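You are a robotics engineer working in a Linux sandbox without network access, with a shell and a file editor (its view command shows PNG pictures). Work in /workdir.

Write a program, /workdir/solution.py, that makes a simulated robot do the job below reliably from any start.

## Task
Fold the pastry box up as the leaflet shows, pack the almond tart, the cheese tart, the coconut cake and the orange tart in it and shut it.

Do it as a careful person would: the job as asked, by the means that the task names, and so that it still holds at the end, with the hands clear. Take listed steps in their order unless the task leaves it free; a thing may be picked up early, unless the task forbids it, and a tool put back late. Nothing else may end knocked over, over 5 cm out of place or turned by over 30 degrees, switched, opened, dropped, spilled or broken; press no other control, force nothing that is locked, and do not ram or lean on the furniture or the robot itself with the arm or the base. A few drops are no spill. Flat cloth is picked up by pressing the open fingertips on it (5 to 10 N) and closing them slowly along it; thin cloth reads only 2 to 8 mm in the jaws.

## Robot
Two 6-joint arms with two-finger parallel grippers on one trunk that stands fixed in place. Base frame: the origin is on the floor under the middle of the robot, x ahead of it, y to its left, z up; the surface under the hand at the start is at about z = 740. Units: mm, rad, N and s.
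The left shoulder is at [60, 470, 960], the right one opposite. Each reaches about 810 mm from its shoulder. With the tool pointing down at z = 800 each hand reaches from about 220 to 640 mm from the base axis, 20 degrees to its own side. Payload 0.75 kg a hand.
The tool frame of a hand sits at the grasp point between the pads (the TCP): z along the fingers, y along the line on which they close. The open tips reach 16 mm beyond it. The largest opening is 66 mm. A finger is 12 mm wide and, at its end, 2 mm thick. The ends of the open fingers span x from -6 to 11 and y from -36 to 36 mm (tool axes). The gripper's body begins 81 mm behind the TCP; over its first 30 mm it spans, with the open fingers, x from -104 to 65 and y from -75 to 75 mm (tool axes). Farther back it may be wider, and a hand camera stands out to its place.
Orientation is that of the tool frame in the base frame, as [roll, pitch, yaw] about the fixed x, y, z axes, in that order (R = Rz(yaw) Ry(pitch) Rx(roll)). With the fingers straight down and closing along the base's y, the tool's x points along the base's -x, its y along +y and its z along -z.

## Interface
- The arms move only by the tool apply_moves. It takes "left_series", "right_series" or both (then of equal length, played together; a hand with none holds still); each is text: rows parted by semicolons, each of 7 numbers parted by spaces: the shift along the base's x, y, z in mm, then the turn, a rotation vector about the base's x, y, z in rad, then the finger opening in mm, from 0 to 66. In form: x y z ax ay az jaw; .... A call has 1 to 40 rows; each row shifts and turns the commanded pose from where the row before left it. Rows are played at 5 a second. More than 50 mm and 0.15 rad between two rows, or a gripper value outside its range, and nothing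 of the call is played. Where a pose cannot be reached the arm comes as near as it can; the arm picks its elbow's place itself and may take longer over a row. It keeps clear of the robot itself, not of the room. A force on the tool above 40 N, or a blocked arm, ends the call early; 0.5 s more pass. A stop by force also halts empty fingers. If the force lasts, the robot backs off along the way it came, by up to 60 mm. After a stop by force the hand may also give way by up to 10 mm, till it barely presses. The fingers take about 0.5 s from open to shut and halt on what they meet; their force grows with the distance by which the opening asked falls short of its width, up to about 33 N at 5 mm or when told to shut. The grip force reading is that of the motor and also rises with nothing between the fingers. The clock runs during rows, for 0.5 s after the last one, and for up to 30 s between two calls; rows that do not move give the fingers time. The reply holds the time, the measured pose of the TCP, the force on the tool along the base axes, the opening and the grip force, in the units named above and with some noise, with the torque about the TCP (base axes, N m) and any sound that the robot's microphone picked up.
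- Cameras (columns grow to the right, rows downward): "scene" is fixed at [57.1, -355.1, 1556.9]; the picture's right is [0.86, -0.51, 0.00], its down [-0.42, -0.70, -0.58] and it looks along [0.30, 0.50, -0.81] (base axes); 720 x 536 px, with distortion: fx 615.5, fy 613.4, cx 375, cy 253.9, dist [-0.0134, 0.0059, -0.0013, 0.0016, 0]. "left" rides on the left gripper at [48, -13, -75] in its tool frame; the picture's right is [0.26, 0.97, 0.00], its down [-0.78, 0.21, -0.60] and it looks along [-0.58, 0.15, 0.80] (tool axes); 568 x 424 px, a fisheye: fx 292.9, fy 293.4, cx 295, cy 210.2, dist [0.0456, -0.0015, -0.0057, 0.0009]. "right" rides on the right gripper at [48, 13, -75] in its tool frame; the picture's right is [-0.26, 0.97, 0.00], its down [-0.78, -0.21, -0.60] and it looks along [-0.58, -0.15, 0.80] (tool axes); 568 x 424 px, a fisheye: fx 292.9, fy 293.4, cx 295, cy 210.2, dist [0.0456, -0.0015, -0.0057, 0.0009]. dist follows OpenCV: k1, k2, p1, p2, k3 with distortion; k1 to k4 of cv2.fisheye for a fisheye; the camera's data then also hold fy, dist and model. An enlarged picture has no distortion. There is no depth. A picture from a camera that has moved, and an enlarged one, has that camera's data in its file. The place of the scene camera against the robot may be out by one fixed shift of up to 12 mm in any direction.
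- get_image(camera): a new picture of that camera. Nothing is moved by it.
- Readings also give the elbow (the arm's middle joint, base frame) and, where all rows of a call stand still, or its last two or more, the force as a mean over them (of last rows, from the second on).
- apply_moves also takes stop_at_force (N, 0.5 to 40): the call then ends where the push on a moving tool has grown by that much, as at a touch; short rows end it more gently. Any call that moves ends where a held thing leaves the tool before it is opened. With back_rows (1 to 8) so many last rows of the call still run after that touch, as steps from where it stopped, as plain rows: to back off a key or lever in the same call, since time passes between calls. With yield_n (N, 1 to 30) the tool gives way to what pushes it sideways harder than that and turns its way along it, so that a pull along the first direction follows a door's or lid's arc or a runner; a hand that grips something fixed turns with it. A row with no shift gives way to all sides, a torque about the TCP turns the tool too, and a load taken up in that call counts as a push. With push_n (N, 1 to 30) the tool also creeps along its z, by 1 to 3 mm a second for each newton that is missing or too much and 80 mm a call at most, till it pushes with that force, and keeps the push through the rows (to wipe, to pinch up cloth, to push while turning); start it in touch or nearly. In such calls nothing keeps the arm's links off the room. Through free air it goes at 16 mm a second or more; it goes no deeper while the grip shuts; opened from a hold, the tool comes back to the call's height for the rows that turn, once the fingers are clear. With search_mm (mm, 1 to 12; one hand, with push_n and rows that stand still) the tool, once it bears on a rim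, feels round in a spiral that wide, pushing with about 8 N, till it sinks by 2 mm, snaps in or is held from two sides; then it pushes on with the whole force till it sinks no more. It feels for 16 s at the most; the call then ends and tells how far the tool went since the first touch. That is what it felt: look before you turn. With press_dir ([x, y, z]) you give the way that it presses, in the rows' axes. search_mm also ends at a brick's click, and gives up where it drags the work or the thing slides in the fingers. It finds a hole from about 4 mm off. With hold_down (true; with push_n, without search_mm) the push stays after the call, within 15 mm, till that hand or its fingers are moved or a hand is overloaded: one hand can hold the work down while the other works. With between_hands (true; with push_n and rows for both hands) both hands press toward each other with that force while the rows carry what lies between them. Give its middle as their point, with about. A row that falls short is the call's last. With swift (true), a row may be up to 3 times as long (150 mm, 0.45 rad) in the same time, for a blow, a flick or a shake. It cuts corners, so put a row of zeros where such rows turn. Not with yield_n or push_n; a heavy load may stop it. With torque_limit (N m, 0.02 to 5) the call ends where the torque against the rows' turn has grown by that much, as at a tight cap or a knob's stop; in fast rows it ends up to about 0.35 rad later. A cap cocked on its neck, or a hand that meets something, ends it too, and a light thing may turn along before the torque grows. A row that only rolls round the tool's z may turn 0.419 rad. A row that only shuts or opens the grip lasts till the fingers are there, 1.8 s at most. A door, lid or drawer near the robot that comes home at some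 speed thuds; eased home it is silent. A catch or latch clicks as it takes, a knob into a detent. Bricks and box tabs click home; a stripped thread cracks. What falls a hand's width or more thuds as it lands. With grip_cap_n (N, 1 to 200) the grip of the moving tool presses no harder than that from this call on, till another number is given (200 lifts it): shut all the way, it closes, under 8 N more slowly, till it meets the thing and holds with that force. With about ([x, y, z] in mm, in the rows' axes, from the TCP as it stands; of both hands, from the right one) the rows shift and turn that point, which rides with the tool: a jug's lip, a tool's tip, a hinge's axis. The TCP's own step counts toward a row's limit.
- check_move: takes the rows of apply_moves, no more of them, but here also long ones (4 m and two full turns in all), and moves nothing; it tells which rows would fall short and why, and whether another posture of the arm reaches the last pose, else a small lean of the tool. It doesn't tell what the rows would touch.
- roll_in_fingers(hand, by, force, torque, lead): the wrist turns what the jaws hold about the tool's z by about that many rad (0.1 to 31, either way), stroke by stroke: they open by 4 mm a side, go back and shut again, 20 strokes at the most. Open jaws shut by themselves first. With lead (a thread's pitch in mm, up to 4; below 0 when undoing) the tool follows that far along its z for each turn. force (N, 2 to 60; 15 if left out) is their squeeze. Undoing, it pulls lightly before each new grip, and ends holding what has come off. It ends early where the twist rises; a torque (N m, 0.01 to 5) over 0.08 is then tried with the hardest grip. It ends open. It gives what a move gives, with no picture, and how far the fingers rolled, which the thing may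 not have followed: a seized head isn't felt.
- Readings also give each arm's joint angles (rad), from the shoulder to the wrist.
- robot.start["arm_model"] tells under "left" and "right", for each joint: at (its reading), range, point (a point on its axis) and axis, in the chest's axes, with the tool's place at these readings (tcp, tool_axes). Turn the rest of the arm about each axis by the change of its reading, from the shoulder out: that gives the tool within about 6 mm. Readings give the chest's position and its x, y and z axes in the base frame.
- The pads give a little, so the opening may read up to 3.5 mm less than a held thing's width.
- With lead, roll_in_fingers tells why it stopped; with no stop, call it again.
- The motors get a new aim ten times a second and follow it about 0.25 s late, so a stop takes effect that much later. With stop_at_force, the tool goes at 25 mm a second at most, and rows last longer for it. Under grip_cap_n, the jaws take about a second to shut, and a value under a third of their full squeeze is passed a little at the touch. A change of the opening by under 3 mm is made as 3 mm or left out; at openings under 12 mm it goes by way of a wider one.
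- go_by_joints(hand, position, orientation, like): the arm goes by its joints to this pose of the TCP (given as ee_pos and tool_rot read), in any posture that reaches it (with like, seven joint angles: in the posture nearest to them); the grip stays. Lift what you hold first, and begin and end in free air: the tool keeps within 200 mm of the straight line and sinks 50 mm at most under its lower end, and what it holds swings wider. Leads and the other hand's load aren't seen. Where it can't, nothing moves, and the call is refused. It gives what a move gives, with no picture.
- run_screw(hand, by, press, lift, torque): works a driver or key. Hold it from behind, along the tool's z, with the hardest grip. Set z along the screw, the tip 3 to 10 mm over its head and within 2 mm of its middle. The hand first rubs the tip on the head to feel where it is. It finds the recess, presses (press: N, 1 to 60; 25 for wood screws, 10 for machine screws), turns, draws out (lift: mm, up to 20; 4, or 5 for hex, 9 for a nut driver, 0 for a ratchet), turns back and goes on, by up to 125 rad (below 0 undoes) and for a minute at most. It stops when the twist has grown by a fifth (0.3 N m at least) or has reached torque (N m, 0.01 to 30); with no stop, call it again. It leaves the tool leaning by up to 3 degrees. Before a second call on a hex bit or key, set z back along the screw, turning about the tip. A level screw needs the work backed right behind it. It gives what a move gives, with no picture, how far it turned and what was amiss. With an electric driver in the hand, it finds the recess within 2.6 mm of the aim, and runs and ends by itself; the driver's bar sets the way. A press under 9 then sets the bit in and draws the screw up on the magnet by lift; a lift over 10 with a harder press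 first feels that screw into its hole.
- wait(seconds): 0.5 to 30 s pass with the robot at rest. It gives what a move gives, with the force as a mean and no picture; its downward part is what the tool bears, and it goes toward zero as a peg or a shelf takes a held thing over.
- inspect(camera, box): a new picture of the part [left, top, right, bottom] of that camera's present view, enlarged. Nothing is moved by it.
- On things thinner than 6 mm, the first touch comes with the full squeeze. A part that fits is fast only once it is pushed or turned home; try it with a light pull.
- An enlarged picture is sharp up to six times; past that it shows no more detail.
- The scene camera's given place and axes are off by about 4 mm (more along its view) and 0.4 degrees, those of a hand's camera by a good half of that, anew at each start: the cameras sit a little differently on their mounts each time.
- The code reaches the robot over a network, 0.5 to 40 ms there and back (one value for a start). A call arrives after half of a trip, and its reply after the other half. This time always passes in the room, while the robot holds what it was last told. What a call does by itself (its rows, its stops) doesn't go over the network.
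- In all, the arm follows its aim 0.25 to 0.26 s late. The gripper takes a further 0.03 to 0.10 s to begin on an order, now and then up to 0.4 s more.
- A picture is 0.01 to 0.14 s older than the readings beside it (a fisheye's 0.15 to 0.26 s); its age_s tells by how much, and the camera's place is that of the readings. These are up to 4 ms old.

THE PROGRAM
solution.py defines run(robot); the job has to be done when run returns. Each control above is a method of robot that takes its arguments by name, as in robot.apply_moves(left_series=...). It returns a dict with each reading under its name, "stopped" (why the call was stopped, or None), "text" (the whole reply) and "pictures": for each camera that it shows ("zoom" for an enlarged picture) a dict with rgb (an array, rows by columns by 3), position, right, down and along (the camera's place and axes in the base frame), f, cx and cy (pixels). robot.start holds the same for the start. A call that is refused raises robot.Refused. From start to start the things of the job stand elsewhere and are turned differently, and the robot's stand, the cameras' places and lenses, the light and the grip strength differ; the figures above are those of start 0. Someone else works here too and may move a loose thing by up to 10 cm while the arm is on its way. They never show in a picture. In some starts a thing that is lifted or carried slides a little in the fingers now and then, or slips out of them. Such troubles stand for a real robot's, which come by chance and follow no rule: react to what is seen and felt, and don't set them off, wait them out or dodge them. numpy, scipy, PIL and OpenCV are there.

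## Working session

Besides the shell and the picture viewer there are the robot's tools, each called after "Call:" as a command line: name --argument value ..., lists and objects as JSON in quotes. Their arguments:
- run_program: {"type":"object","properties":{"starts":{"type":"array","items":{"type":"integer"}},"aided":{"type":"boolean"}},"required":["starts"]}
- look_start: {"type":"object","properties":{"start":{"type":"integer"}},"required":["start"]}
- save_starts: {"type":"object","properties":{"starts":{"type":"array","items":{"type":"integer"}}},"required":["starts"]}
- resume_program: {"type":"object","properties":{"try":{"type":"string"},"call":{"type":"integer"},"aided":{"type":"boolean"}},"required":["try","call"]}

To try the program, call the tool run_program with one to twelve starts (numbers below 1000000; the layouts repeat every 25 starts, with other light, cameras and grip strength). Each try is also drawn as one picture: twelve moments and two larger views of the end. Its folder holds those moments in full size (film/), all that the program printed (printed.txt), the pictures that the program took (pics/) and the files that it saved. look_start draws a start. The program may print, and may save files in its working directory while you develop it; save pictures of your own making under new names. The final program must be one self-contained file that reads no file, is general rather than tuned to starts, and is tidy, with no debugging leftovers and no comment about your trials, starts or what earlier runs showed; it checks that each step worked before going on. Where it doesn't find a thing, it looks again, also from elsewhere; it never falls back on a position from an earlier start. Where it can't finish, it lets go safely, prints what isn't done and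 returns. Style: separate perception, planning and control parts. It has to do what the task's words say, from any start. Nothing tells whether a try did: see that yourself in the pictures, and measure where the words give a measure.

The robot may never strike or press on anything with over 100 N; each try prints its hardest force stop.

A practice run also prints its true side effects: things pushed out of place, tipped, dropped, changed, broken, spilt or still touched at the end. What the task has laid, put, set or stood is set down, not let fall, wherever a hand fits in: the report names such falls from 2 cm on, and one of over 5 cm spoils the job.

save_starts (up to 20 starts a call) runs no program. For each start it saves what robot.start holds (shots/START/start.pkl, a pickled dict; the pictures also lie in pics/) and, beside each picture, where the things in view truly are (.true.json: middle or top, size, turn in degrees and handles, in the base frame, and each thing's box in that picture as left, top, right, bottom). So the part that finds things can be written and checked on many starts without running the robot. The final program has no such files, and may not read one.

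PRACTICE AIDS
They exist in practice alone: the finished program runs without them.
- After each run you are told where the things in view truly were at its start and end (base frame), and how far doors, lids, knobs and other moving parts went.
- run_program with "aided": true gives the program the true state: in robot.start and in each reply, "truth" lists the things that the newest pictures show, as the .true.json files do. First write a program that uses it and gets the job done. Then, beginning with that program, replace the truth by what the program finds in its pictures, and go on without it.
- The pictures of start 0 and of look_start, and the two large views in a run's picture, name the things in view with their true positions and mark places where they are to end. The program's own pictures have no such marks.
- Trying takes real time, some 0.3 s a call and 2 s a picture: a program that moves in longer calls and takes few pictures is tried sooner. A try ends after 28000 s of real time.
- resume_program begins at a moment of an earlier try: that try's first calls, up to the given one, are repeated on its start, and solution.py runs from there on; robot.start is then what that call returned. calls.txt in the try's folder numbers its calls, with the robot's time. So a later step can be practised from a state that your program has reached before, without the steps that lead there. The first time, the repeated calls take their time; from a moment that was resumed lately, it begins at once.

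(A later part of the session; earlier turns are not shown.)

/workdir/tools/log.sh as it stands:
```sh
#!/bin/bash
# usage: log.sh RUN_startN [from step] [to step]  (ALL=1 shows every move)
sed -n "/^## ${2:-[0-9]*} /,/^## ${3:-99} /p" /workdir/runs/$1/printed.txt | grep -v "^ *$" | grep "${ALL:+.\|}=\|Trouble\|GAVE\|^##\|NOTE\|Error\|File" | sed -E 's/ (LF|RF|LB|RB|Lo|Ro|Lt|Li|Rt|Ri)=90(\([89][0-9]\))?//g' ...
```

```bash
cd /workdir && sed -n '/^def likely_angles/,$p' src/c2_find_box.py; cat dev/lookbench2.py; ls runs/090_start115/look_*; ALL=1 W=170 tools/log.sh 090_start115 8 9 | tail -n +39 | grep -v " r \[" | head -40
```

```text
def likely_angles(views, box, creases):
    """The box with these creases at the angles where the pictures most look like it."""
    def score(trial):
        surprise = sum(min(abs(trial.angles[name] - box.angles[name]), 30) for name in creases)
        return sum(likeness(view, trial) for view in views) - 0.025 * surprise

    def swept(best, order):
        for name in order:
            low, high = CREASE_RANGE[name.split()[-1]]
            best = max((best.folded({name: angle}) for angle in np.arange(low, high + 1, 3.0)), key=score)
        return best

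    curled = [box.folded(side_angles(side, outer, curl)) for side in SIGN if f"{side} outer" in creases
              for outer in range(0, 91, 5) for curl in range(0, 181, 9)]
    start = max([box, *curled], key=score)
    return max((swept(start, order) for order in {tuple(creases), tuple(creases[::-1])}), key=score)


def refine(views, box, reaches, creases=(), panels=NAMES):
    """The box with its place, its raised walls and these creases fitted to the edges nearby, and how well it agrees."""
    bent = [name for name in NAMES if name in creases or name in END and box.angles[name]]
    values = prior = vec(box.x, box.y, box.heading, *(box.angles[name] for name in bent))
    spread = vec(20, 20, 10, *[4] * len(bent))

    def built(values):
        return box.at(*values[:3]).folded(dict(zip(bent, values[3:])))

    def misses(values):
        trial = built(values)
        return np.concatenate([match.misses(trial) for match in matches])

    for reach in reaches:
        matches = [Match(view, built(values), reach, panels) for view in views]
        values = solve(misses, values, prior, spread, reach / 3, rounds=2)
    return built(values), agreement(matches, built(values))


def follow_box(views, box, creases):
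    """The box as the views show it now, with these creases sought anew, and how well it agrees."""
    creases = [name for name in NAMES if name in creases and not box.fast(name)]
    sure = [name for name in NAMES if not hangs_on(name, creases)]

    def fitted(trial, panels):
        trial = likely_angles(views, refine(views, trial, (9, 6, 4), panels=panels)[0], creases)
        return refine(views, trial, (6, 4, 3, 3), creases)

    fits = []
    for *search, panels in ((20, 7.5, 1, 5.0, NAMES), (25, 7.5, 2, 5.0, sure), (126, 35, 3, 7.0, NAMES), (126, 35, 2, 7.0, sure)):
        fits += [fitted(place, panels) for place in likely_places(views, box, *search, panels)]
        best = max(fits, key=lambda fit: sum(likeness(view, fit[0]) for view in views))
        if best[1] > 0.76:
            break
    return best
"""re-run follow_box on saved looks exactly as they were asked; report misfits against the truth"""
from harness import *
import harness as H
from multiprocessing import Pool
def one(f):
    vs,box,unsure,b0,T=loadlook(f)
    tr={n:T[k]['now'] for k,n in LONG.items() if k in T}
    box=Box(box.x,box.y,box.heading,box.angles)
    unsure=list(unsure)+[n for n,v in tr.items() if abs(v-box.angles[n])>20 and n not in unsure and n!='tuck']
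    for s in SIGN:
        if s+' outer' in unsure: unsure+=[s+' top',s+' inner']
    t=time.time(); b,a=H._follow(vs,box,unsure); t=time.time()-t
    P=T['pastry box']; p=vec(*P['centre'][:2],P['yaw']+90); d=vec(*b.place)-p; d[2]=deg(wrap(rad(d[2]))); d0=vec(b0.x,b0.y)-p[:2]
    bad={n:'%.0f(%.0f)'%(b.angles[n],v) for n,v in tr.items() if (n in unsure or n in END) and abs(b.angles[n]-v)>6 and n.split()[-1] not in('top','inner')}
    return f[14:-4],a,d,d0,bad,t
if __name__=='__main__':
    fs=sorted(sum([glob.glob('/workdir/runs/%s*/look_*.pkl'%g) for g in sys.argv[1].split(',')],[]))
    R=Pool(2).map(one,fs)
    for f,a,d,d0,bad,t in R:
        if bad or a<.7 or np.abs(d[:2]).max()>9 or abs(d[2])>2.5 or np.abs(d0).max()>9: print(f,'%.2f'%a,d,'old',d0,bad or '','%.0fs'%t)
    A=np.array([r[1] for r in R]); print(len(R),'t %.1f'%np.mean([r[5] for r in R]),'agreement pct',np.percentile(A*100,[1,5,10,25,50]))
runs/090_start115/look_063.pkl
runs/090_start115/look_079.pkl
runs/090_start115/look_101.pkl
runs/090_start115/look_130.pkl
runs/090_start115/look_143.pkl
runs/090_start115/look_158.pkl
runs/090_start115/look_179.pkl
runs/090_start115/look_206.pkl
runs/090_start115/look_233.pkl
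runs/090_start115/look_284.pkl
runs/090_start115/look_296.pkl
runs/090_start115/look_313.pkl
runs/090_start115/look_330.pkl
runs/090_start115/look_347.pkl
runs/090_start115/look_366.pkl
Trouble in folding the left side: the crease of the left outer stands at 39 degrees.
  296 LOOK 0.78 [356.4 246.7  -6.7] [351. 259.  -6.] F=92(88) B=82(86) LF=15(89) RF=-16(-15) LB=109(88) RB=-18(-14) Lo=40(51) Lt=51(53) Li=61(64) 4.5s
  call 299 NOTE stopped in row 3 (left hand): the force on the tool passed its limit at 61 N (the readings []
Trouble in folding the left side: a move ended early (stopped in row 3 (left hand): the force on the tool passed its limit at 61 N (the readings are from after the stop);
  300 l [-53 119 60] e[-1 0 1] F7 j65.9 box=(364,252,741,-8,0) LB=86.2 Lo=48.6 Lt=61.2 Li=58.6 alm=(398,-33,755,0) che=(309,-42,755,0) coc=(407,-133,755,0) ora=(318,-142,
  301 l [-53 119 87] e[-1 0 1] F9 j65.9 Lt=53.6
  302 l [-53 119 114] e[-0 0 0] F8 j65.9 
  303 l [-52 120 142] e[0 1 1] F8 j65.9 
  313 LOOK 0.81 [370.  243.7  -8.3] [364. 252.  -8.] F=91(88) B=85(87) LF=32(89) RF=-16(-15) LB=113(86) RB=-18(-14) Lo=43(49) Lt=46(54) Li=61(59) 4.6s
  call 316 NOTE stopped in row 3 (left hand): the force on the tool passed its limit at 55 N (the readings []
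Trouble in folding the left side: a move ended early (stopped in row 3 (left hand): the force on the tool passed its limit at 55 N (the readings are from after the stop);
  317 l [-47 117 60] e[-0 1 0] F6 j65.5 box=(374,244,741,-9,0) LB=89.1 Lo=47.4 Lt=57.0 Li=63.6 alm=(400,-41,755,0) che=(310,-48,755,0) coc=(407,-141,755,0) ora=(317,-148,
  318 l [-46 116 87] e[1 -0 0] F8 j65.9 Lt=53.6
  319 l [-46 115 115] e[2 -1 1] F8 j65.9 
  320 l [-46 114 141] e[1 -2 0] F8 j65.9 
  330 LOOK 0.78 [379.9 239.1  -9.7] [374. 244.  -9.] F=91(88) B=86 lid=-2(0) LF=31(89) RF=-16(-15) LB=114(88) RB=-18(-14) Lo=44(47) Lt=51(54) Li=66(64) 4.4s
  call 333 NOTE stopped in row 3 (left hand): the force on the tool passed its limit at 49 N (the readings []
Trouble in folding the left side: a move ended early (stopped in row 3 (left hand): the force on the tool passed its limit at 49 N (the readings are from after the stop);
  334 l [-42 118 58] e[-0 0 -0] F4 j65.9 box=(388,233,741,-10,0) LB=86.9 Lo=44.4 Lt=61.9 Li=59.4 alm=(403,-51,755,0) che=(313,-55,755,0) coc=(407,-151,755,0) ora=(316,-15
  335 l [-41 117 87] e[1 -1 2] F8 j65.9 Lt=53.6
  336 l [-43 117 113] e[-1 -1 1] F9 j65.9 
  337 l [-44 117 140] e[-2 -1 1] F9 j65.9 
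  347 LOOK 0.83 [393.9 229.2 -10.9] [388. 233. -10.] F=91(88) B=87 lid=-2(0) LF=82(89) RF=-16(-15) LB=108(87) RB=-18(-14) Lo=44 Lt=50(54) Li=62(60) 4.8s
  350 l [-10 91 59] e[24 -3 24] F33 j38.5 B=83.7 Li=63.3 Lw=-1.9
  351 l [-9 91 60] e[25 -3 24] F34 j38.5 
  call 352 NOTE stopped in row 1 (left hand): the force on the tool passed its limit at 44 N (the readings []
Trouble in folding the left side: a move ended early (stopped in row 1 (left hand): the force on the tool passed its limit at 44 N (the readings are from after the stop);
  353 l [-9 92 59] e[-0 0 -0] F2 j65.9 
  354 l [-8 92 89] e[2 -0 3] F8 j65.9 
  355 l [-11 92 116] e[2 -0 3] F8 j65.9 
  356 l [-13 93 142] e[1 -0 3] F8 j65.9 
  366 LOOK 0.83 [393.7 229.  -10.9] [388. 233. -10.] F=91(88) B=84 lid=-3(0) LF=83(89) RF=-16(-15) LB=106(87) RB=-18(-14) Lo=44 Lt=51(54) Li=65 4.6s
GAVE UP
```

```bash
cd /workdir && cat src/f2_folding.py && ls bak runs | tail -40
```

```text
# ---------------------------------------------------------------------------
# The job: folding. Each step starts from the box as it was last seen, and so may be tried again.
# ---------------------------------------------------------------------------

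CREASE_TIME = 11
# The least angle at which a wall counts as square. A back wall that leans raises its ears under the sides' tops.
SQUARE = {"back": 88.5, "front": 85}


class Folder(Worker):

    def __init__(self, robot):
        super().__init__(robot)
        self.clicks_before = {}

    def prise_ear(self, wall):
        """Raise a flat ear by the friction of a fingertip on its edge; it stays a little raised."""
        ear = f"left {wall} ear"
        if self.box.angles[ear] + self.box.angles[wall] > 14:
            return
        above, near, down, *arc, away = prising(self.box, wall)
        toward_holder = unit((self.right.tip - down)[:3, 3] * (1, 1, 0))
        force = 7.5 * unit(toward_holder - self.box.frame[:3, 1])
        with self.bending({ear: 27}):
            self.travel("left", above, then=[near])
            self.rig.move("left", [self.left.bearing(down, -2 * EZ)], 40)
            self.rig.move("left", [self.left.bearing(arc[0], force - 4 * EZ)], 40)
            self.rig.move("left", [self.left.bearing(tip, force) for tip in arc[1:]], 200)
            self.rig.move("left", [away])
        self.look(["left"])
        self.expect(ear, 14)

    def take_ear(self, grip):
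        """Pass the lower finger under a raised ear from the side, and shut the fingers on it."""
        beside = beside_ear(self.box, grip)
        self.travel("left", drawn_back(beside, 45), 56, then=[beside])
        self.rig.settle("left", within=2.5)
        self.rig.move("left", [grip], 80)
        self.rig.move("left", [25, 15, 8, 3], 100)
        self.pinch()

    def slide_blank(self, place):
        """Slide the flat blank by its back ear."""
        with self.held_down():
            self.prise_ear("back")
            _, grip, _, there = carrying(self.box, place)
            with self.bending({"left back ear": 28}):
                self.take_ear(grip)
        self.rig.move("left", [there], 90)
        self.box = self.box.at(*place)
        self.rig.move("left", [15, 35, 56, beside_ear(self.box, there), drawn_back(beside_ear(self.box, there), 45)])

    def slide_box(self, place):
        self.park("right")
        with self.bending({f"left {wall} ear": self.box.angles[f"left {wall} ear"] for wall in END}):
            self.take("left", handle(self.box), 38)
            for stretch in sliding(self.box, place):
                way = [self.box.at(*each) for each in stretch]
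                self.box = way[1]
                self.rig.move("left", [shifted(handle(box), EZ) for box in way], 90)
                self.box = way[2]
            self.let_go("left")
        self.park("left")

    def stand_at(self, place, slack=1):
        """Bring the box to a place, unless it is there."""
        self.place = place
        if place and not self.box.near(place, slack):
            (self.slide_box if self.box.angles["back"] > 25 else self.slide_blank)(place)
            self.look()
            if not self.box.near(place):
                raise Failed("the box has not come along")

    def raise_wall(self, wall, place):
        """Take a wall by its left ear, fold it up, and leave the box at a place."""
        start = self.box.angles[wall]
        with self.held_down():
            self.prise_ear(wall)
            with self.bending({wall: start, f"left {wall} ear": 3}):
                self.take_ear(wall_grip(self.box, wall, start))
        self.rig.move("left", [wall_grip(self.box, wall, angle) for angle in np.linspace(start, 134, 7)[1:]])
        self.box = self.box.folded({wall: 73})
        self.rig.wait(5)
        self.rig.move("left", [wall_grip(self.box, wall, angle) for angle in (115, 90)] + [wall_grip(self.box, wall, 78, 3)])
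        self.box = self.box.at(*place)
        self.rig.move("left", [wall_grip(self.box, wall, 78, 3)], 100)
        self.let_go("left")
        self.look()
        self.expect(wall, 50)
        self.place = place

    def overbend_wall(self, wall, depth):
        """Press a raised wall over to an angle, hold it there and ease it back."""
        def push(*angles):
            return [wall_push(self.box, wall, angle) for angle in angles]

        first, *way = push(*np.linspace(self.box.angles[wall] - 20, 142, 7))
        aside = self.box.frame[:3, :3] @ (vec(25, 200, 15) if wall == "back" else vec(0, 0, 35))
        with self.held_down(), self.bending({wall: 90, **{f"{side} {wall} ear": -14 for side in SIGN}}):
            self.travel("left", shifted(first, aside), 0, then=[first])
            self.rig.move("left", way, 90)
            for angle in np.arange(150, depth + 13, 3):
                self.rig.move("left", push(angle), 40)
                self.rig.wait(1)
                if self.left.tip[2, 3] < push(depth)[0][2, 3] or np.linalg.norm(self.left.force) > 27:
                    break
            self.rig.wait(CREASE_TIME - 2)
            self.rig.move("left", push(135, 120, 105), 80)
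            self.rig.move("left", push(90, 72), 25)
            self.rig.move("left", [first, shifted(first, aside)], 200)

    def square_wall(self, wall):
        """Press a raised wall so far over that it springs back to square, and farther if it falls short of that."""
        depth = 154
        for _ in range(3):
            self.overbend_wall(wall, depth)
            self.look()
            self.expect(wall, 78)
            if self.box.angles[wall] > SQUARE[wall]:
                return
            depth += min(91 - self.box.angles[wall], 7)
        self.expect(wall, 83)

    def fold_back_ear(self, side):
        way = [ear_push(self.box, side, angle) for angle in np.linspace(self.box.angles[f"{side} back ear"] - 22, 146, 9)]
        self.travel("left", drawn_back(way[0], 70), 0, then=way[:1])
        for part in (way[1:4], way[4:6], way[6:8], way[8:]):
            self.rig.move("left", part, 100)
            self.rig.correct("left", SIDEWAYS_JOINTS)
        self.rig.wait(CREASE_TIME)
        clear = ear_push(self.box, side, 65)
        self.rig.move("left", [ear_push(self.box, side, 120), ear_push(self.box, side, 92), clear, drawn_back(clear, 80)])

    def fold_front_ear(self, side):
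        way = [ear_grip(self.box, side, angle) for angle in np.linspace(self.box.angles[f"{side} front ear"], 152, 9)]
        self.take("left", way[0], 30)
        self.rig.move("left", way[1:])
        self.rig.wait(CREASE_TIME)
        self.rig.move("left", [ear_grip(self.box, side, angle) for angle in (130, 110, 91)])
        self.let_go("left", 22)

    def fold_ears(self, side):
        ears = {f"{side} back ear": self.fold_back_ear, f"{side} front ear": self.fold_front_ear}
        with self.held_down(by_front=side == "right"):
            for ear, fold in ears.items():
                if self.box.angles[ear] < 78:
                    self.follow_holder()
                    with self.bending({ear: 88}):
                        fold(side)
        self.look()
        for ear in ears:
            self.expect(ear, 74)

    def straighten_back(self):
        """Bring the back wall upright by the lid, so that its ear lies low enough for the side to roll over it."""
        lean = 90 - self.box.angles["back"] - self.box.angles["lid"]
        if lean > 2.5:
            start = lid_push(self.box, -2 * lean - 10)
            aside = 100 * self.box.frame[:3, 1]
            way = [lid_push(self.box, angle) for angle in (0, 10, min(10 + 1.3 * lean, 26), 8, -8)]
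            with self.bending({"back": 90, "lid": 2}):
                self.travel("left", shifted(start, aside), 0, then=[start])
                self.rig.move("left", [*way, shifted(way[-1], aside)], 100)

    def fork_side(self, side):
        """Pass the lower finger under a flat side's free edge, which rises as the box is tipped back."""
        self.travel("left", under_side(self.box, side, -22, 30), then=[under_side(self.box, side, -16, 6)])
        self.rig.move("right", [self.right.joints_for(front_grip(self.box)), front_grip(self.box, 8.5)], 80)
        self.rig.move("left", [under_side(self.box, side, 4, 5), under_side(self.box, side, 16, 9)], 50)
        self.press_down(front_grip(self.box))
        self.follow_holder()

    def curl_side(self, side):
        """Take a side by its free edge and break its three creases in.

        Of the two that lie close together, a push makes the first give and a pull the second.
        Only if they then share the fold do the tabs both clear the floor and reach their slots.
        """
        def grip(*angles):
            return side_grip(self.box, side, *angles)

        self.fork_side(side)
        self.rig.move("left", [grip(30, 22)], 60)
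        self.rig.move("left", [50, 35, 20, 10, 3])
        self.pinch()
        outward = side_frame(self.box, side)[:3, 1]
        for outer, curl, pull in ((31, 24, -7), (33, 48, -7), (34, 76, -6), (20, 88, 4), (12, 108, 5), (32, 80, 0), (56, 58, 0)):
            self.rig.move("left", [self.left.bearing(grip(outer, curl), pull * unit(outward + np.tan(rad(outer)) * EZ))])
            self.follow_holder()
        rest = grip(24, 56)
        self.rig.move("left", [rest, 30, drawn_back(rest, 50)])

    def roll_side(self, side):
        """Roll a side up, over its ears and down until its tabs meet the floor."""
        self.follow_holder()
        start = vec(self.box.angles[f"{side} outer"], self.box.curl(side))
        first, jaw = rolling(self.box, side, *start - (2, 6), 14)
        outside = shifted(first, 45 * side_frame(self.box, side)[:3, 1] + 5 * EZ)
        self.travel("left", drawn_back(outside, 50), jaw, then=[outside, first])
        for part in (((36, 54), (50, 57), (64, 62)), ((77, 72), (86, 88)), ((88, 104), (88, 120)), ((88, 140), (89, 160))):
            self.rig.move("left", [rolling(self.box, side, *np.maximum(angles, start)) for angles in part], 60)
            self.rig.correct("left", SIDEWAYS_JOINTS)
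            self.follow_holder()

    def clicked(self, side):
        """Whether tabs have clicked since work on a side began."""
        return self.rig.clicks > self.clicks_before[side]

    def pinch_side(self, side, height):
        """Pinch a rolled side, and ease the grip while drawing its tabs down into the floor. Tells whether it has closed."""
        for lift in (2, 6, 10):
            self.rig.move("left", [(over_wall(self.box, side, height + lift), 0), 0, 0], 30)
            closed = self.left.opening < 11
            if closed:
                break
        for drop, grip in ((1, 5), (4, 3), (7, 3), (12, 6)):
            if not self.clicked(side):
                self.rig.move("left", [over_wall(self.box, side, height - drop), 0], 20, grip)
        self.rig.move("left", [20, 40])
        return closed or self.clicked(side)

    def close_side(self, side):
        with self.bending(side_angles(side, 89, 176)):
            if self.box.curl(side) < 135:
                self.roll_side(side)
            else:
                self.travel("left", over_wall(self.box, side, RIM + 25), then=[over_wall(self.box, side, 19)])
            for height in (self.left.tip[2, 3] - TABLE, 19, 17, 21):
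                if self.pinch_side(side, height):
                    break
            self.rig.move("left", [over_wall(self.box, side, RIM + 25)])
        if not self.clicked(side):
            self.look(["left"])
            self.expect(f"{side} outer", 84)

    def press_side(self, side):
        """Press a side's inner wall home."""
        self.follow_holder()
        ridge = on_ridge(self.box, side)
        self.travel("left", shifted(ridge, 28 * EZ), 40, then=[shifted(ridge, 8 * EZ)])
        self.rig.move("left", [ridge, self.left.bearing(ridge, -15 * EZ)], 30)
        self.rig.move("left", [self.left.joints_for(ridge), shifted(ridge, 40 * EZ)])

    def fold_side(self, side):
        ears = [f"{side} {wall} ear" for wall in END]
        if self.box.angles[f"{side} outer"] < 12 and min(self.box.angles[ear] for ear in ears) < 70:
            self.fold_ears(side)
        self.clicks_before.setdefault(side, self.rig.clicks)
        with self.held_down(by_front=True):
            if self.box.curl(side) < 38:
                with self.bending({**side_angles(side, 24, 56), **dict.fromkeys(ears, 88)}):
                    self.curl_side(side)
            if side == "left":
                self.straighten_back()
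            if not self.clicked(side):
                self.close_side(side)
            self.press_side(side)
            if not self.clicked(side):
                raise Failed(f"the tabs of the {side} side have not clicked")
            self.box = self.box.folded({**side_angles(side, 90, 180), **dict.fromkeys(ears, 90)})
        self.look()

    def fold_wing(self, hand):
        """Fold the wing that is nearer to a hand, while the other hand has the lid."""
        side = OTHER[hand]
        start = self.box.angles[f"{side} wing"]
        if start < 15:
            self.take(hand, wing_grip(self.box, side, start))
            self.rig.move(hand, [wing_grip(self.box, side, angle) for angle in (26, 52, 22)])
            self.let_go(hand)
            start, self.box = 22, self.box.folded({f"{side} wing": 22})
        first, jaw = wing_push(self.box, side, start - 42)
        self.travel(hand, drawn_back(first, 65), jaw, then=[first])
        at_rest = self.box
        for part in ((25, 45, 60), (72,), (84,)):
            self.rig.move(hand, [wing_push(self.box, side, max(angle, start)) for angle in part], 80)
            self.follow_holder()
        self.box = at_rest
        for part in ((97, 110), (132, 153)):
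            self.rig.move(hand, [wing_push(self.box, side, angle) for angle in part], 80)
            if self.rig.arms[hand].shortfall > 14:
                raise Failed(f"the {side} wing does not give")
            self.rig.settle(hand, within=2)
        self.rig.wait(CREASE_TIME)
        self.rig.move(hand, [wing_push(self.box, side, angle, 33) for angle in (125, 95, 55)])
        self.rig.move(hand, [drawn_back(self.rig.arms[hand].aim, 70)])

    def fold_wings(self):
        for hand, side in OTHER.items():
            if self.box.angles[f"{side} wing"] < 85:
                self.take(side, tuck_grip(self.box, hand))
                self.held_by(side)
                with self.bending({f"{side} wing": 90, "lid": 2}):
                    self.fold_wing(hand)
                self.let_go(side)
        self.park("right")
        self.look()
        for side in SIGN:
            self.expect(f"{side} wing", 85)

    def fold_tuck(self):
        """Fold the tuck only part way, since its spring is to keep the lid shut, and leave the lid leaning back."""
        way = [tuck_grip(self.box.folded({"lid": lid, "tuck": tuck}), "right")
               for lid, tuck in ((-12, 25), (-26, 60), (-41, 100), (-31, 80), (-21, 58))]
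        with self.held_down(by_front=True), self.bending({"lid": -17, "tuck": 56}):
            self.take("left", tuck_grip(self.box, "right"))
            self.rig.move("left", way[:3], 100)
            self.rig.wait(CREASE_TIME)
            self.rig.move("left", way[3:], 100)
            self.let_go("left")
        self.look()
        self.expect("tuck", 42)
        self.expect("lid", -30, -7)
079_start28
079_start32
079_start34
079_start40
079_start45
079_start48
079_start49
080_start27
081_start101
081_start103
081_start105
081_start108
081_start111
081_start113
081_start117
081_start119
082_start102
082_start104
082_start106
082_start110
082_start112
082_start114
082_start116
082_start118
082_start121
083_start102
084_start102
085_start102
086_start102
087_start102
088_start102
089_start102
090_start102
090_start107
090_start109
090_start115
090_start122
090_start124
090_start127
090_start152
```

```bash
cd /workdir && cat src/d2_plan_folds.py && cat solution.py
```

```text
# ---------------------------------------------------------------------------
# Planning: the hands' poses for each fold. A crease keeps only about two thirds
# of a bend, and that only if it is held a while, so each one is bent well past square.
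# ---------------------------------------------------------------------------

# Where the box is stood so that the left hand can work on it and the right one hold it: x, y and heading.
BACK_WALL_PLACE, FRONT_WALL_PLACE = (310, 288, -2), (378, 288, -20)
LEFT_SIDE_PLACE, RIGHT_SIDE_PLACE = (377, 272, -1), (355, 195, -197)
# Where the folded box is turned on its way to the tray.
TURNING_POINT = (335, 205)
# Where along each side the hand works, and how far it leans so as to clear the lid.
ROLLING_SPOT = {"left": (-25, 14), "right": (8, 0)}
# A back ear's angle, and the lever, heading, tilt and roll with which the hand then passes under the lid's wing.
EAR_PUSH = {"left": [(-15, 51, -100, 40, 0), (55, 51, -80, 40, 0), (120, 51, -75, 40, 0), (146, 51, -63, 40, 0)],
            "right": [(-35, 48, 120, 42, 0), (0, 48, 102, 42, -10), (40, 48, 75, 35, -25), (75, 48, 45, 28, -35),
                      (110, 49, 30, 25, -35), (146, 51, 25, 30, -28)]}


def by_finger(point, heading, tilt, jaw, flip=1, finger=-1):
    """The pose of a hand that leans along its closing line, with its rear (-1) or fore (1) fingertip at a point."""
    return pointing(point, leaning(heading, tilt), -flip * level(heading)) @ pose((0, finger * flip * jaw / 2, 0))


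def swung(name, angle, point):
    """Where a point of a panel goes as its crease bends."""
    return carry(hinge(PANELS[name].pivot, PANELS[name].axis, angle), point)


def workable(hand, poses, jaw, box):
    """Whether the arm can go through these poses with all but its fingers clear."""
    joints = None
    for tip in poses:
        try:
            joints = backward(hand, tip, joints)
        except Unreachable:
            return False
        points = arm_points(hand, joints, jaw)
        if not within_range(joints, JOINT_MARGIN) or gaps(points[2 * len(FINGER):], box).min() < 4 or stand_gaps(points).min() < 18:
            return False
    return True


def first_workable(hand, options, jaw, box):
    for poses in options:
        if workable(hand, poses, jaw, box):
            return poses
    raise Unreachable(f"the {hand} hand has no room")


def holding_down(box, force):
    """The pose in which the right hand's open fingers press a flat part of the box on the table."""
    spots = [("right inner", (0, -190)), ("right inner", (30, -200)), ("right inner", (-25, -205)),
             ("right outer", (0, -125)), ("floor", (0, -50)), ("back", (97, -60)), ("right front ear", (-97, -120))]
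    points = [carry(box.frame, (*spot, CARD)) for name, spot in spots if box.panel_frames()[name][2, 2] > 0.995]
    for swing, point, tilt in itertools.product((0, 20, 40), points, range(25, 55, 5)):
        heading = bearing_from("right", point) + swing
        tip = pointing(point, leaning(heading, tilt), level(heading + 90))
        try:
            joints = backward("right", tip)
        except Unreachable:
            continue
        postures = joints, joints + joint_give("right", joints, -force * EZ)
        if joints[4] > rad(18) and all(
                within_range(q, 0.07) and stand_gaps(arm_points("right", q, JAW_MAX)).min() > 20 for q in postures):
            return tip @ pose((-4, 0, 0))
    raise Unreachable("the right hand cannot hold the box")


def front_grip(box, raised=0):
    """The pose of the right hand that has the box by the near end of its front wall, and has raised that by an angle."""
    y, heading, tilt = (-72, 90, 45) if box.frame[1, 1] > 0 else (38, -90, 41)
    return box.frame @ hinge(WALL_X * EX, EY, raised) @ pointing((-WALL_X - 1, y, 46), leaning(heading, tilt), level(heading + 90))


def prising(box, wall):
    """Poses in which a fingertip comes down beside the edge of a wall's left ear, meets it and takes it up."""
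    edge = vec(92 * END[wall], EAR_EDGE, 0)
    way = [edge + (0, 10, 60), edge + (0, 8, 12), edge + (0, 6, -2),
           *(swung(f"left {wall} ear", angle, edge) for angle in (0, 15, 30, 45)), edge + (0, 20, 55)]
    return first_workable("left", ([box.frame @ by_finger(point, -90, 12, JAW_MAX, flip) for point in way]
                                   for flip in (1, -1)), JAW_MAX, box)


def wall_grip(box, wall, wall_angle=0, ear_angle=None, slant=39):
    """The pose of the hand that has a wall by its left ear, which is raised enough for the hand to clear the table."""
    end, ear = END[wall], f"left {wall} ear"
    if ear_angle is None:
        ear_angle = np.interp(wall_angle, (0, 20, 45, 70, 90, 115, 134), (54, 48, 35, 15, 0, -8, -12))
    grip = pointing((end * (WALL_X + 32), 116, CARD / 2), -level(90 - slant * end), end * EZ)
    return box.folded({wall: wall_angle, ear: ear_angle}).panel_frames()[ear] @ grip


def beside_ear(box, grip):
    """The pose from which the open hand comes level to a grip on a left ear."""
    return shifted(grip, 32 * box.frame[:3, 1] + 2 * EZ)


def carrying(box, place):
    """Poses in which the hand comes to the raised back ear, has it, and has brought the flat blank to a place."""
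    def poses(slant, roll):
        grip, there = (rolled(wall_grip(state, "back", slant=slant), roll) for state in (box, box.at(*place)))
        return [drawn_back(beside_ear(box, grip), 45), grip, blend(grip, there, 0.5), there]

    return first_workable("left", itertools.starmap(poses, itertools.product((0, -25, 25), (0, 180))), JAW_MAX, box)


def wall_push(box, wall, angle):
    """The pose of the shut fingers that push a wall over to an angle."""
    point = swung(wall, angle, (END[wall] * (WALL_X + 49), 68 if wall == "back" else 22, -4))
    if wall == "back":
        return box.frame @ rolled(pointing(point, leaning(-150, np.interp(angle, (90, 145), (52, 32))), level(120)), -40)
    point[2] = max(point[2], 50 * (angle < 90))
    return box.frame @ pointing(point, leaning(0, 6), EY)


def ear_push(box, side, angle):
    """The pose of the shut fingers that push a back ear round, low down so that its wall stays up."""
    s, marks = SIGN[side], np.array(EAR_PUSH[side], float).T
    lever, heading, tilt, roll = (np.interp(angle, marks[0], values) for values in marks[1:])
    point = vec(WALL_X - lever * np.sin(rad(angle)), s * (EAR_Y + lever * np.cos(rad(angle))), 12)
    return box.frame @ rolled(pointing(point, leaning(heading, tilt), s * level(heading)), roll)


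def ear_grip(box, side, angle):
    """The pose of the hand that has a front ear from above."""
    s, ear = SIGN[side], f"{side} front ear"
    return box.folded({ear: angle}).panel_frames()[ear] @ pointing((-WALL_X - 35, s * 122, CARD / 2), EX, -EZ)


def lid_push(box, angle):
    """The pose of the shut fingers that tip the upright lid forward."""
    point = carry(box.folded({"back": 91, "lid": angle}).panel_frames()["lid"], (245, 60, -3))
    return pointing(point, leaning(box.heading - 100, 60), level(box.heading))


def side_frame(box, side):
    """The box's frame, turned so that this side lies toward its y."""
    return rolled(box.frame, 90 - 90 * SIGN[side])


def side_angles(side, outer, curl):
    """The creases of a side whose inner wall is curled over from the outer one by an angle."""
    top = np.interp(curl, (0, 170, 180), (0, 76, 90))
    return {f"{side} outer": outer, f"{side} top": top, f"{side} inner": curl - top}


def side_panels(outer, curl):
    """The frames of a side's outer and inner wall in its side frame."""
    frames = Box(0, 0, 0, side_angles("left", outer, curl)).panel_frames()
    return [shifted(frames[f"left {part}"], -TABLE * EZ) for part in ("outer", "inner")]


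def under_side(box, side, depth, height):
    """The pose of the open hand whose lower fingertip is this deep under a side's free edge."""
    return side_frame(box, side) @ by_finger((-37 if side == "left" else 22, SIDE_EDGE - depth, height), -90, 36, JAW_MAX)


def side_grip(box, side, outer, curl):
    """The pose of the hand that has a side's inner wall by its free edge."""
    x, slant = (-37, 8) if side == "left" else (22, 0)
    grip = pointing((x, SIDE_EDGE - 29, CARD / 2), level(slant - 90), -EZ)
    return side_frame(box, side) @ side_panels(outer, curl)[1] @ grip


def rolling(box, side, outer, curl, back_off=0):
    """The pose and opening that have a side's outer wall at one angle and its inner wall curled over by another.

    The fore fingertip drives the inner wall, at first so near its crease that only the outer wall gives;
    the rear one comes to keep that from springing open. If the side is curled past square, it has to raise it too.
    """
    outer_wall, inner_wall = side_panels(outer, curl)
    x, lean = ROLLING_SPOT[side]
    fore = carry(inner_wall, (x, np.interp(outer + curl, (130, 172, 203, 244), (178, 196, 204, 213)), -back_off))
    rear = carry(outer_wall, (x, OUTER_Y + 33, 0))
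    rear[2] = min(rear[2], fore[2])
    tilt, jaw = deg(np.arctan2(fore[2] - rear[2], rear[1] - fore[1])), min(np.linalg.norm(rear - fore), JAW_MAX)
    if tilt > 50 and curl > 90:
        return side_frame(box, side) @ by_finger(carry(outer_wall, (x, OUTER_Y + 50, -back_off)), -90, 48, JAW_MAX), JAW_MAX
    if tilt > 50:
        tilt, jaw = 50, min(jaw, max(fore[2] - 16, 0))
    return side_frame(box, side) @ by_finger(fore, -90, tilt, jaw, finger=1) @ hinge(np.zeros(3), EY, -lean), jaw


def over_wall(box, side, height, spot=None):
    """The pose of the hand astride a finished side."""
    x, lean = spot or ROLLING_SPOT[side]
    return side_frame(box, side) @ pointing((x, EAR_Y, height), leaning(0, lean), EY)


def handle(box):
    """The pose of the left hand that has the box by the firmest part that stands up."""
    if box.fast("right outer"):
        return over_wall(box, "right", 30, (34, 0))
    if box.fast("left outer"):
        return over_wall(box, "left", 30)
    if box.angles["front"] > 70:
        return ear_grip(box, "left", box.angles["left front ear"])
    return wall_grip(box, "back", box.angles["back"], box.angles["left back ear"])


def sliding(box, place):
    """The places through which the box is slid to a place, in stretches of three."""
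    goals = [(*TURNING_POINT, place[2])] * bool(box.fast("right outer") and abs(place[2] - box.heading) > 25) + [place]
    return np.concatenate([np.linspace(start, goal, 4 + 3 * int(abs(goal[2] - start[2]) / 50))[1:]
                           for start, goal in zip([box.place] + goals, goals)]).reshape(-1, 3, 3)


def on_ridge(box, side):
    """The pose of the open hand whose fingers lie across a finished side, bearing on the inner edge of its top."""
    return side_frame(box, side) @ pointing((-28 * SIGN[side], 85, RIM), leaning(-90, 55), EX) @ pose((-9.6, 0, 14))


def tuck_grip(box, side):
    """The pose of the hand that has the tuck by its corner on one side."""
    s = SIGN[side]
    return box.panel_frames()["tuck"] @ pointing((TUCK_X + 30, s * 54, CARD / 2), -level(s * 52), -EZ)


def wing_grip(box, side, angle):
    """The pose of the hand that has a wing."""
    s, wing = SIGN[side], f"{side} wing"
    return box.folded({wing: angle}).panel_frames()[wing] @ pointing((208, s * 110, CARD / 2), -level(s * 42), -EZ)


def wing_push(box, side, angle, lever=None):
    """The pose and opening with which one fingertip pushes a wing round, the other coming to back up the lid."""
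    s, lever = SIGN[side], lever or np.interp(angle, (20, 55, 95, 140), (39, 43, 41, 36))
    point = swung(f"{side} wing", angle, (214, s * (WING_Y + lever), 0))
    jaw = np.interp(angle, (90, 152), (62, point[2]))
    return box.panel_frames()["lid"] @ pointing(point - EZ * jaw / 2, -level(s * 42), -EZ), jaw
import sys; sys.path.insert(0,'/workdir/dev')
from harness import *
@guarded
def run(robot):
    job=drive(robot)
```

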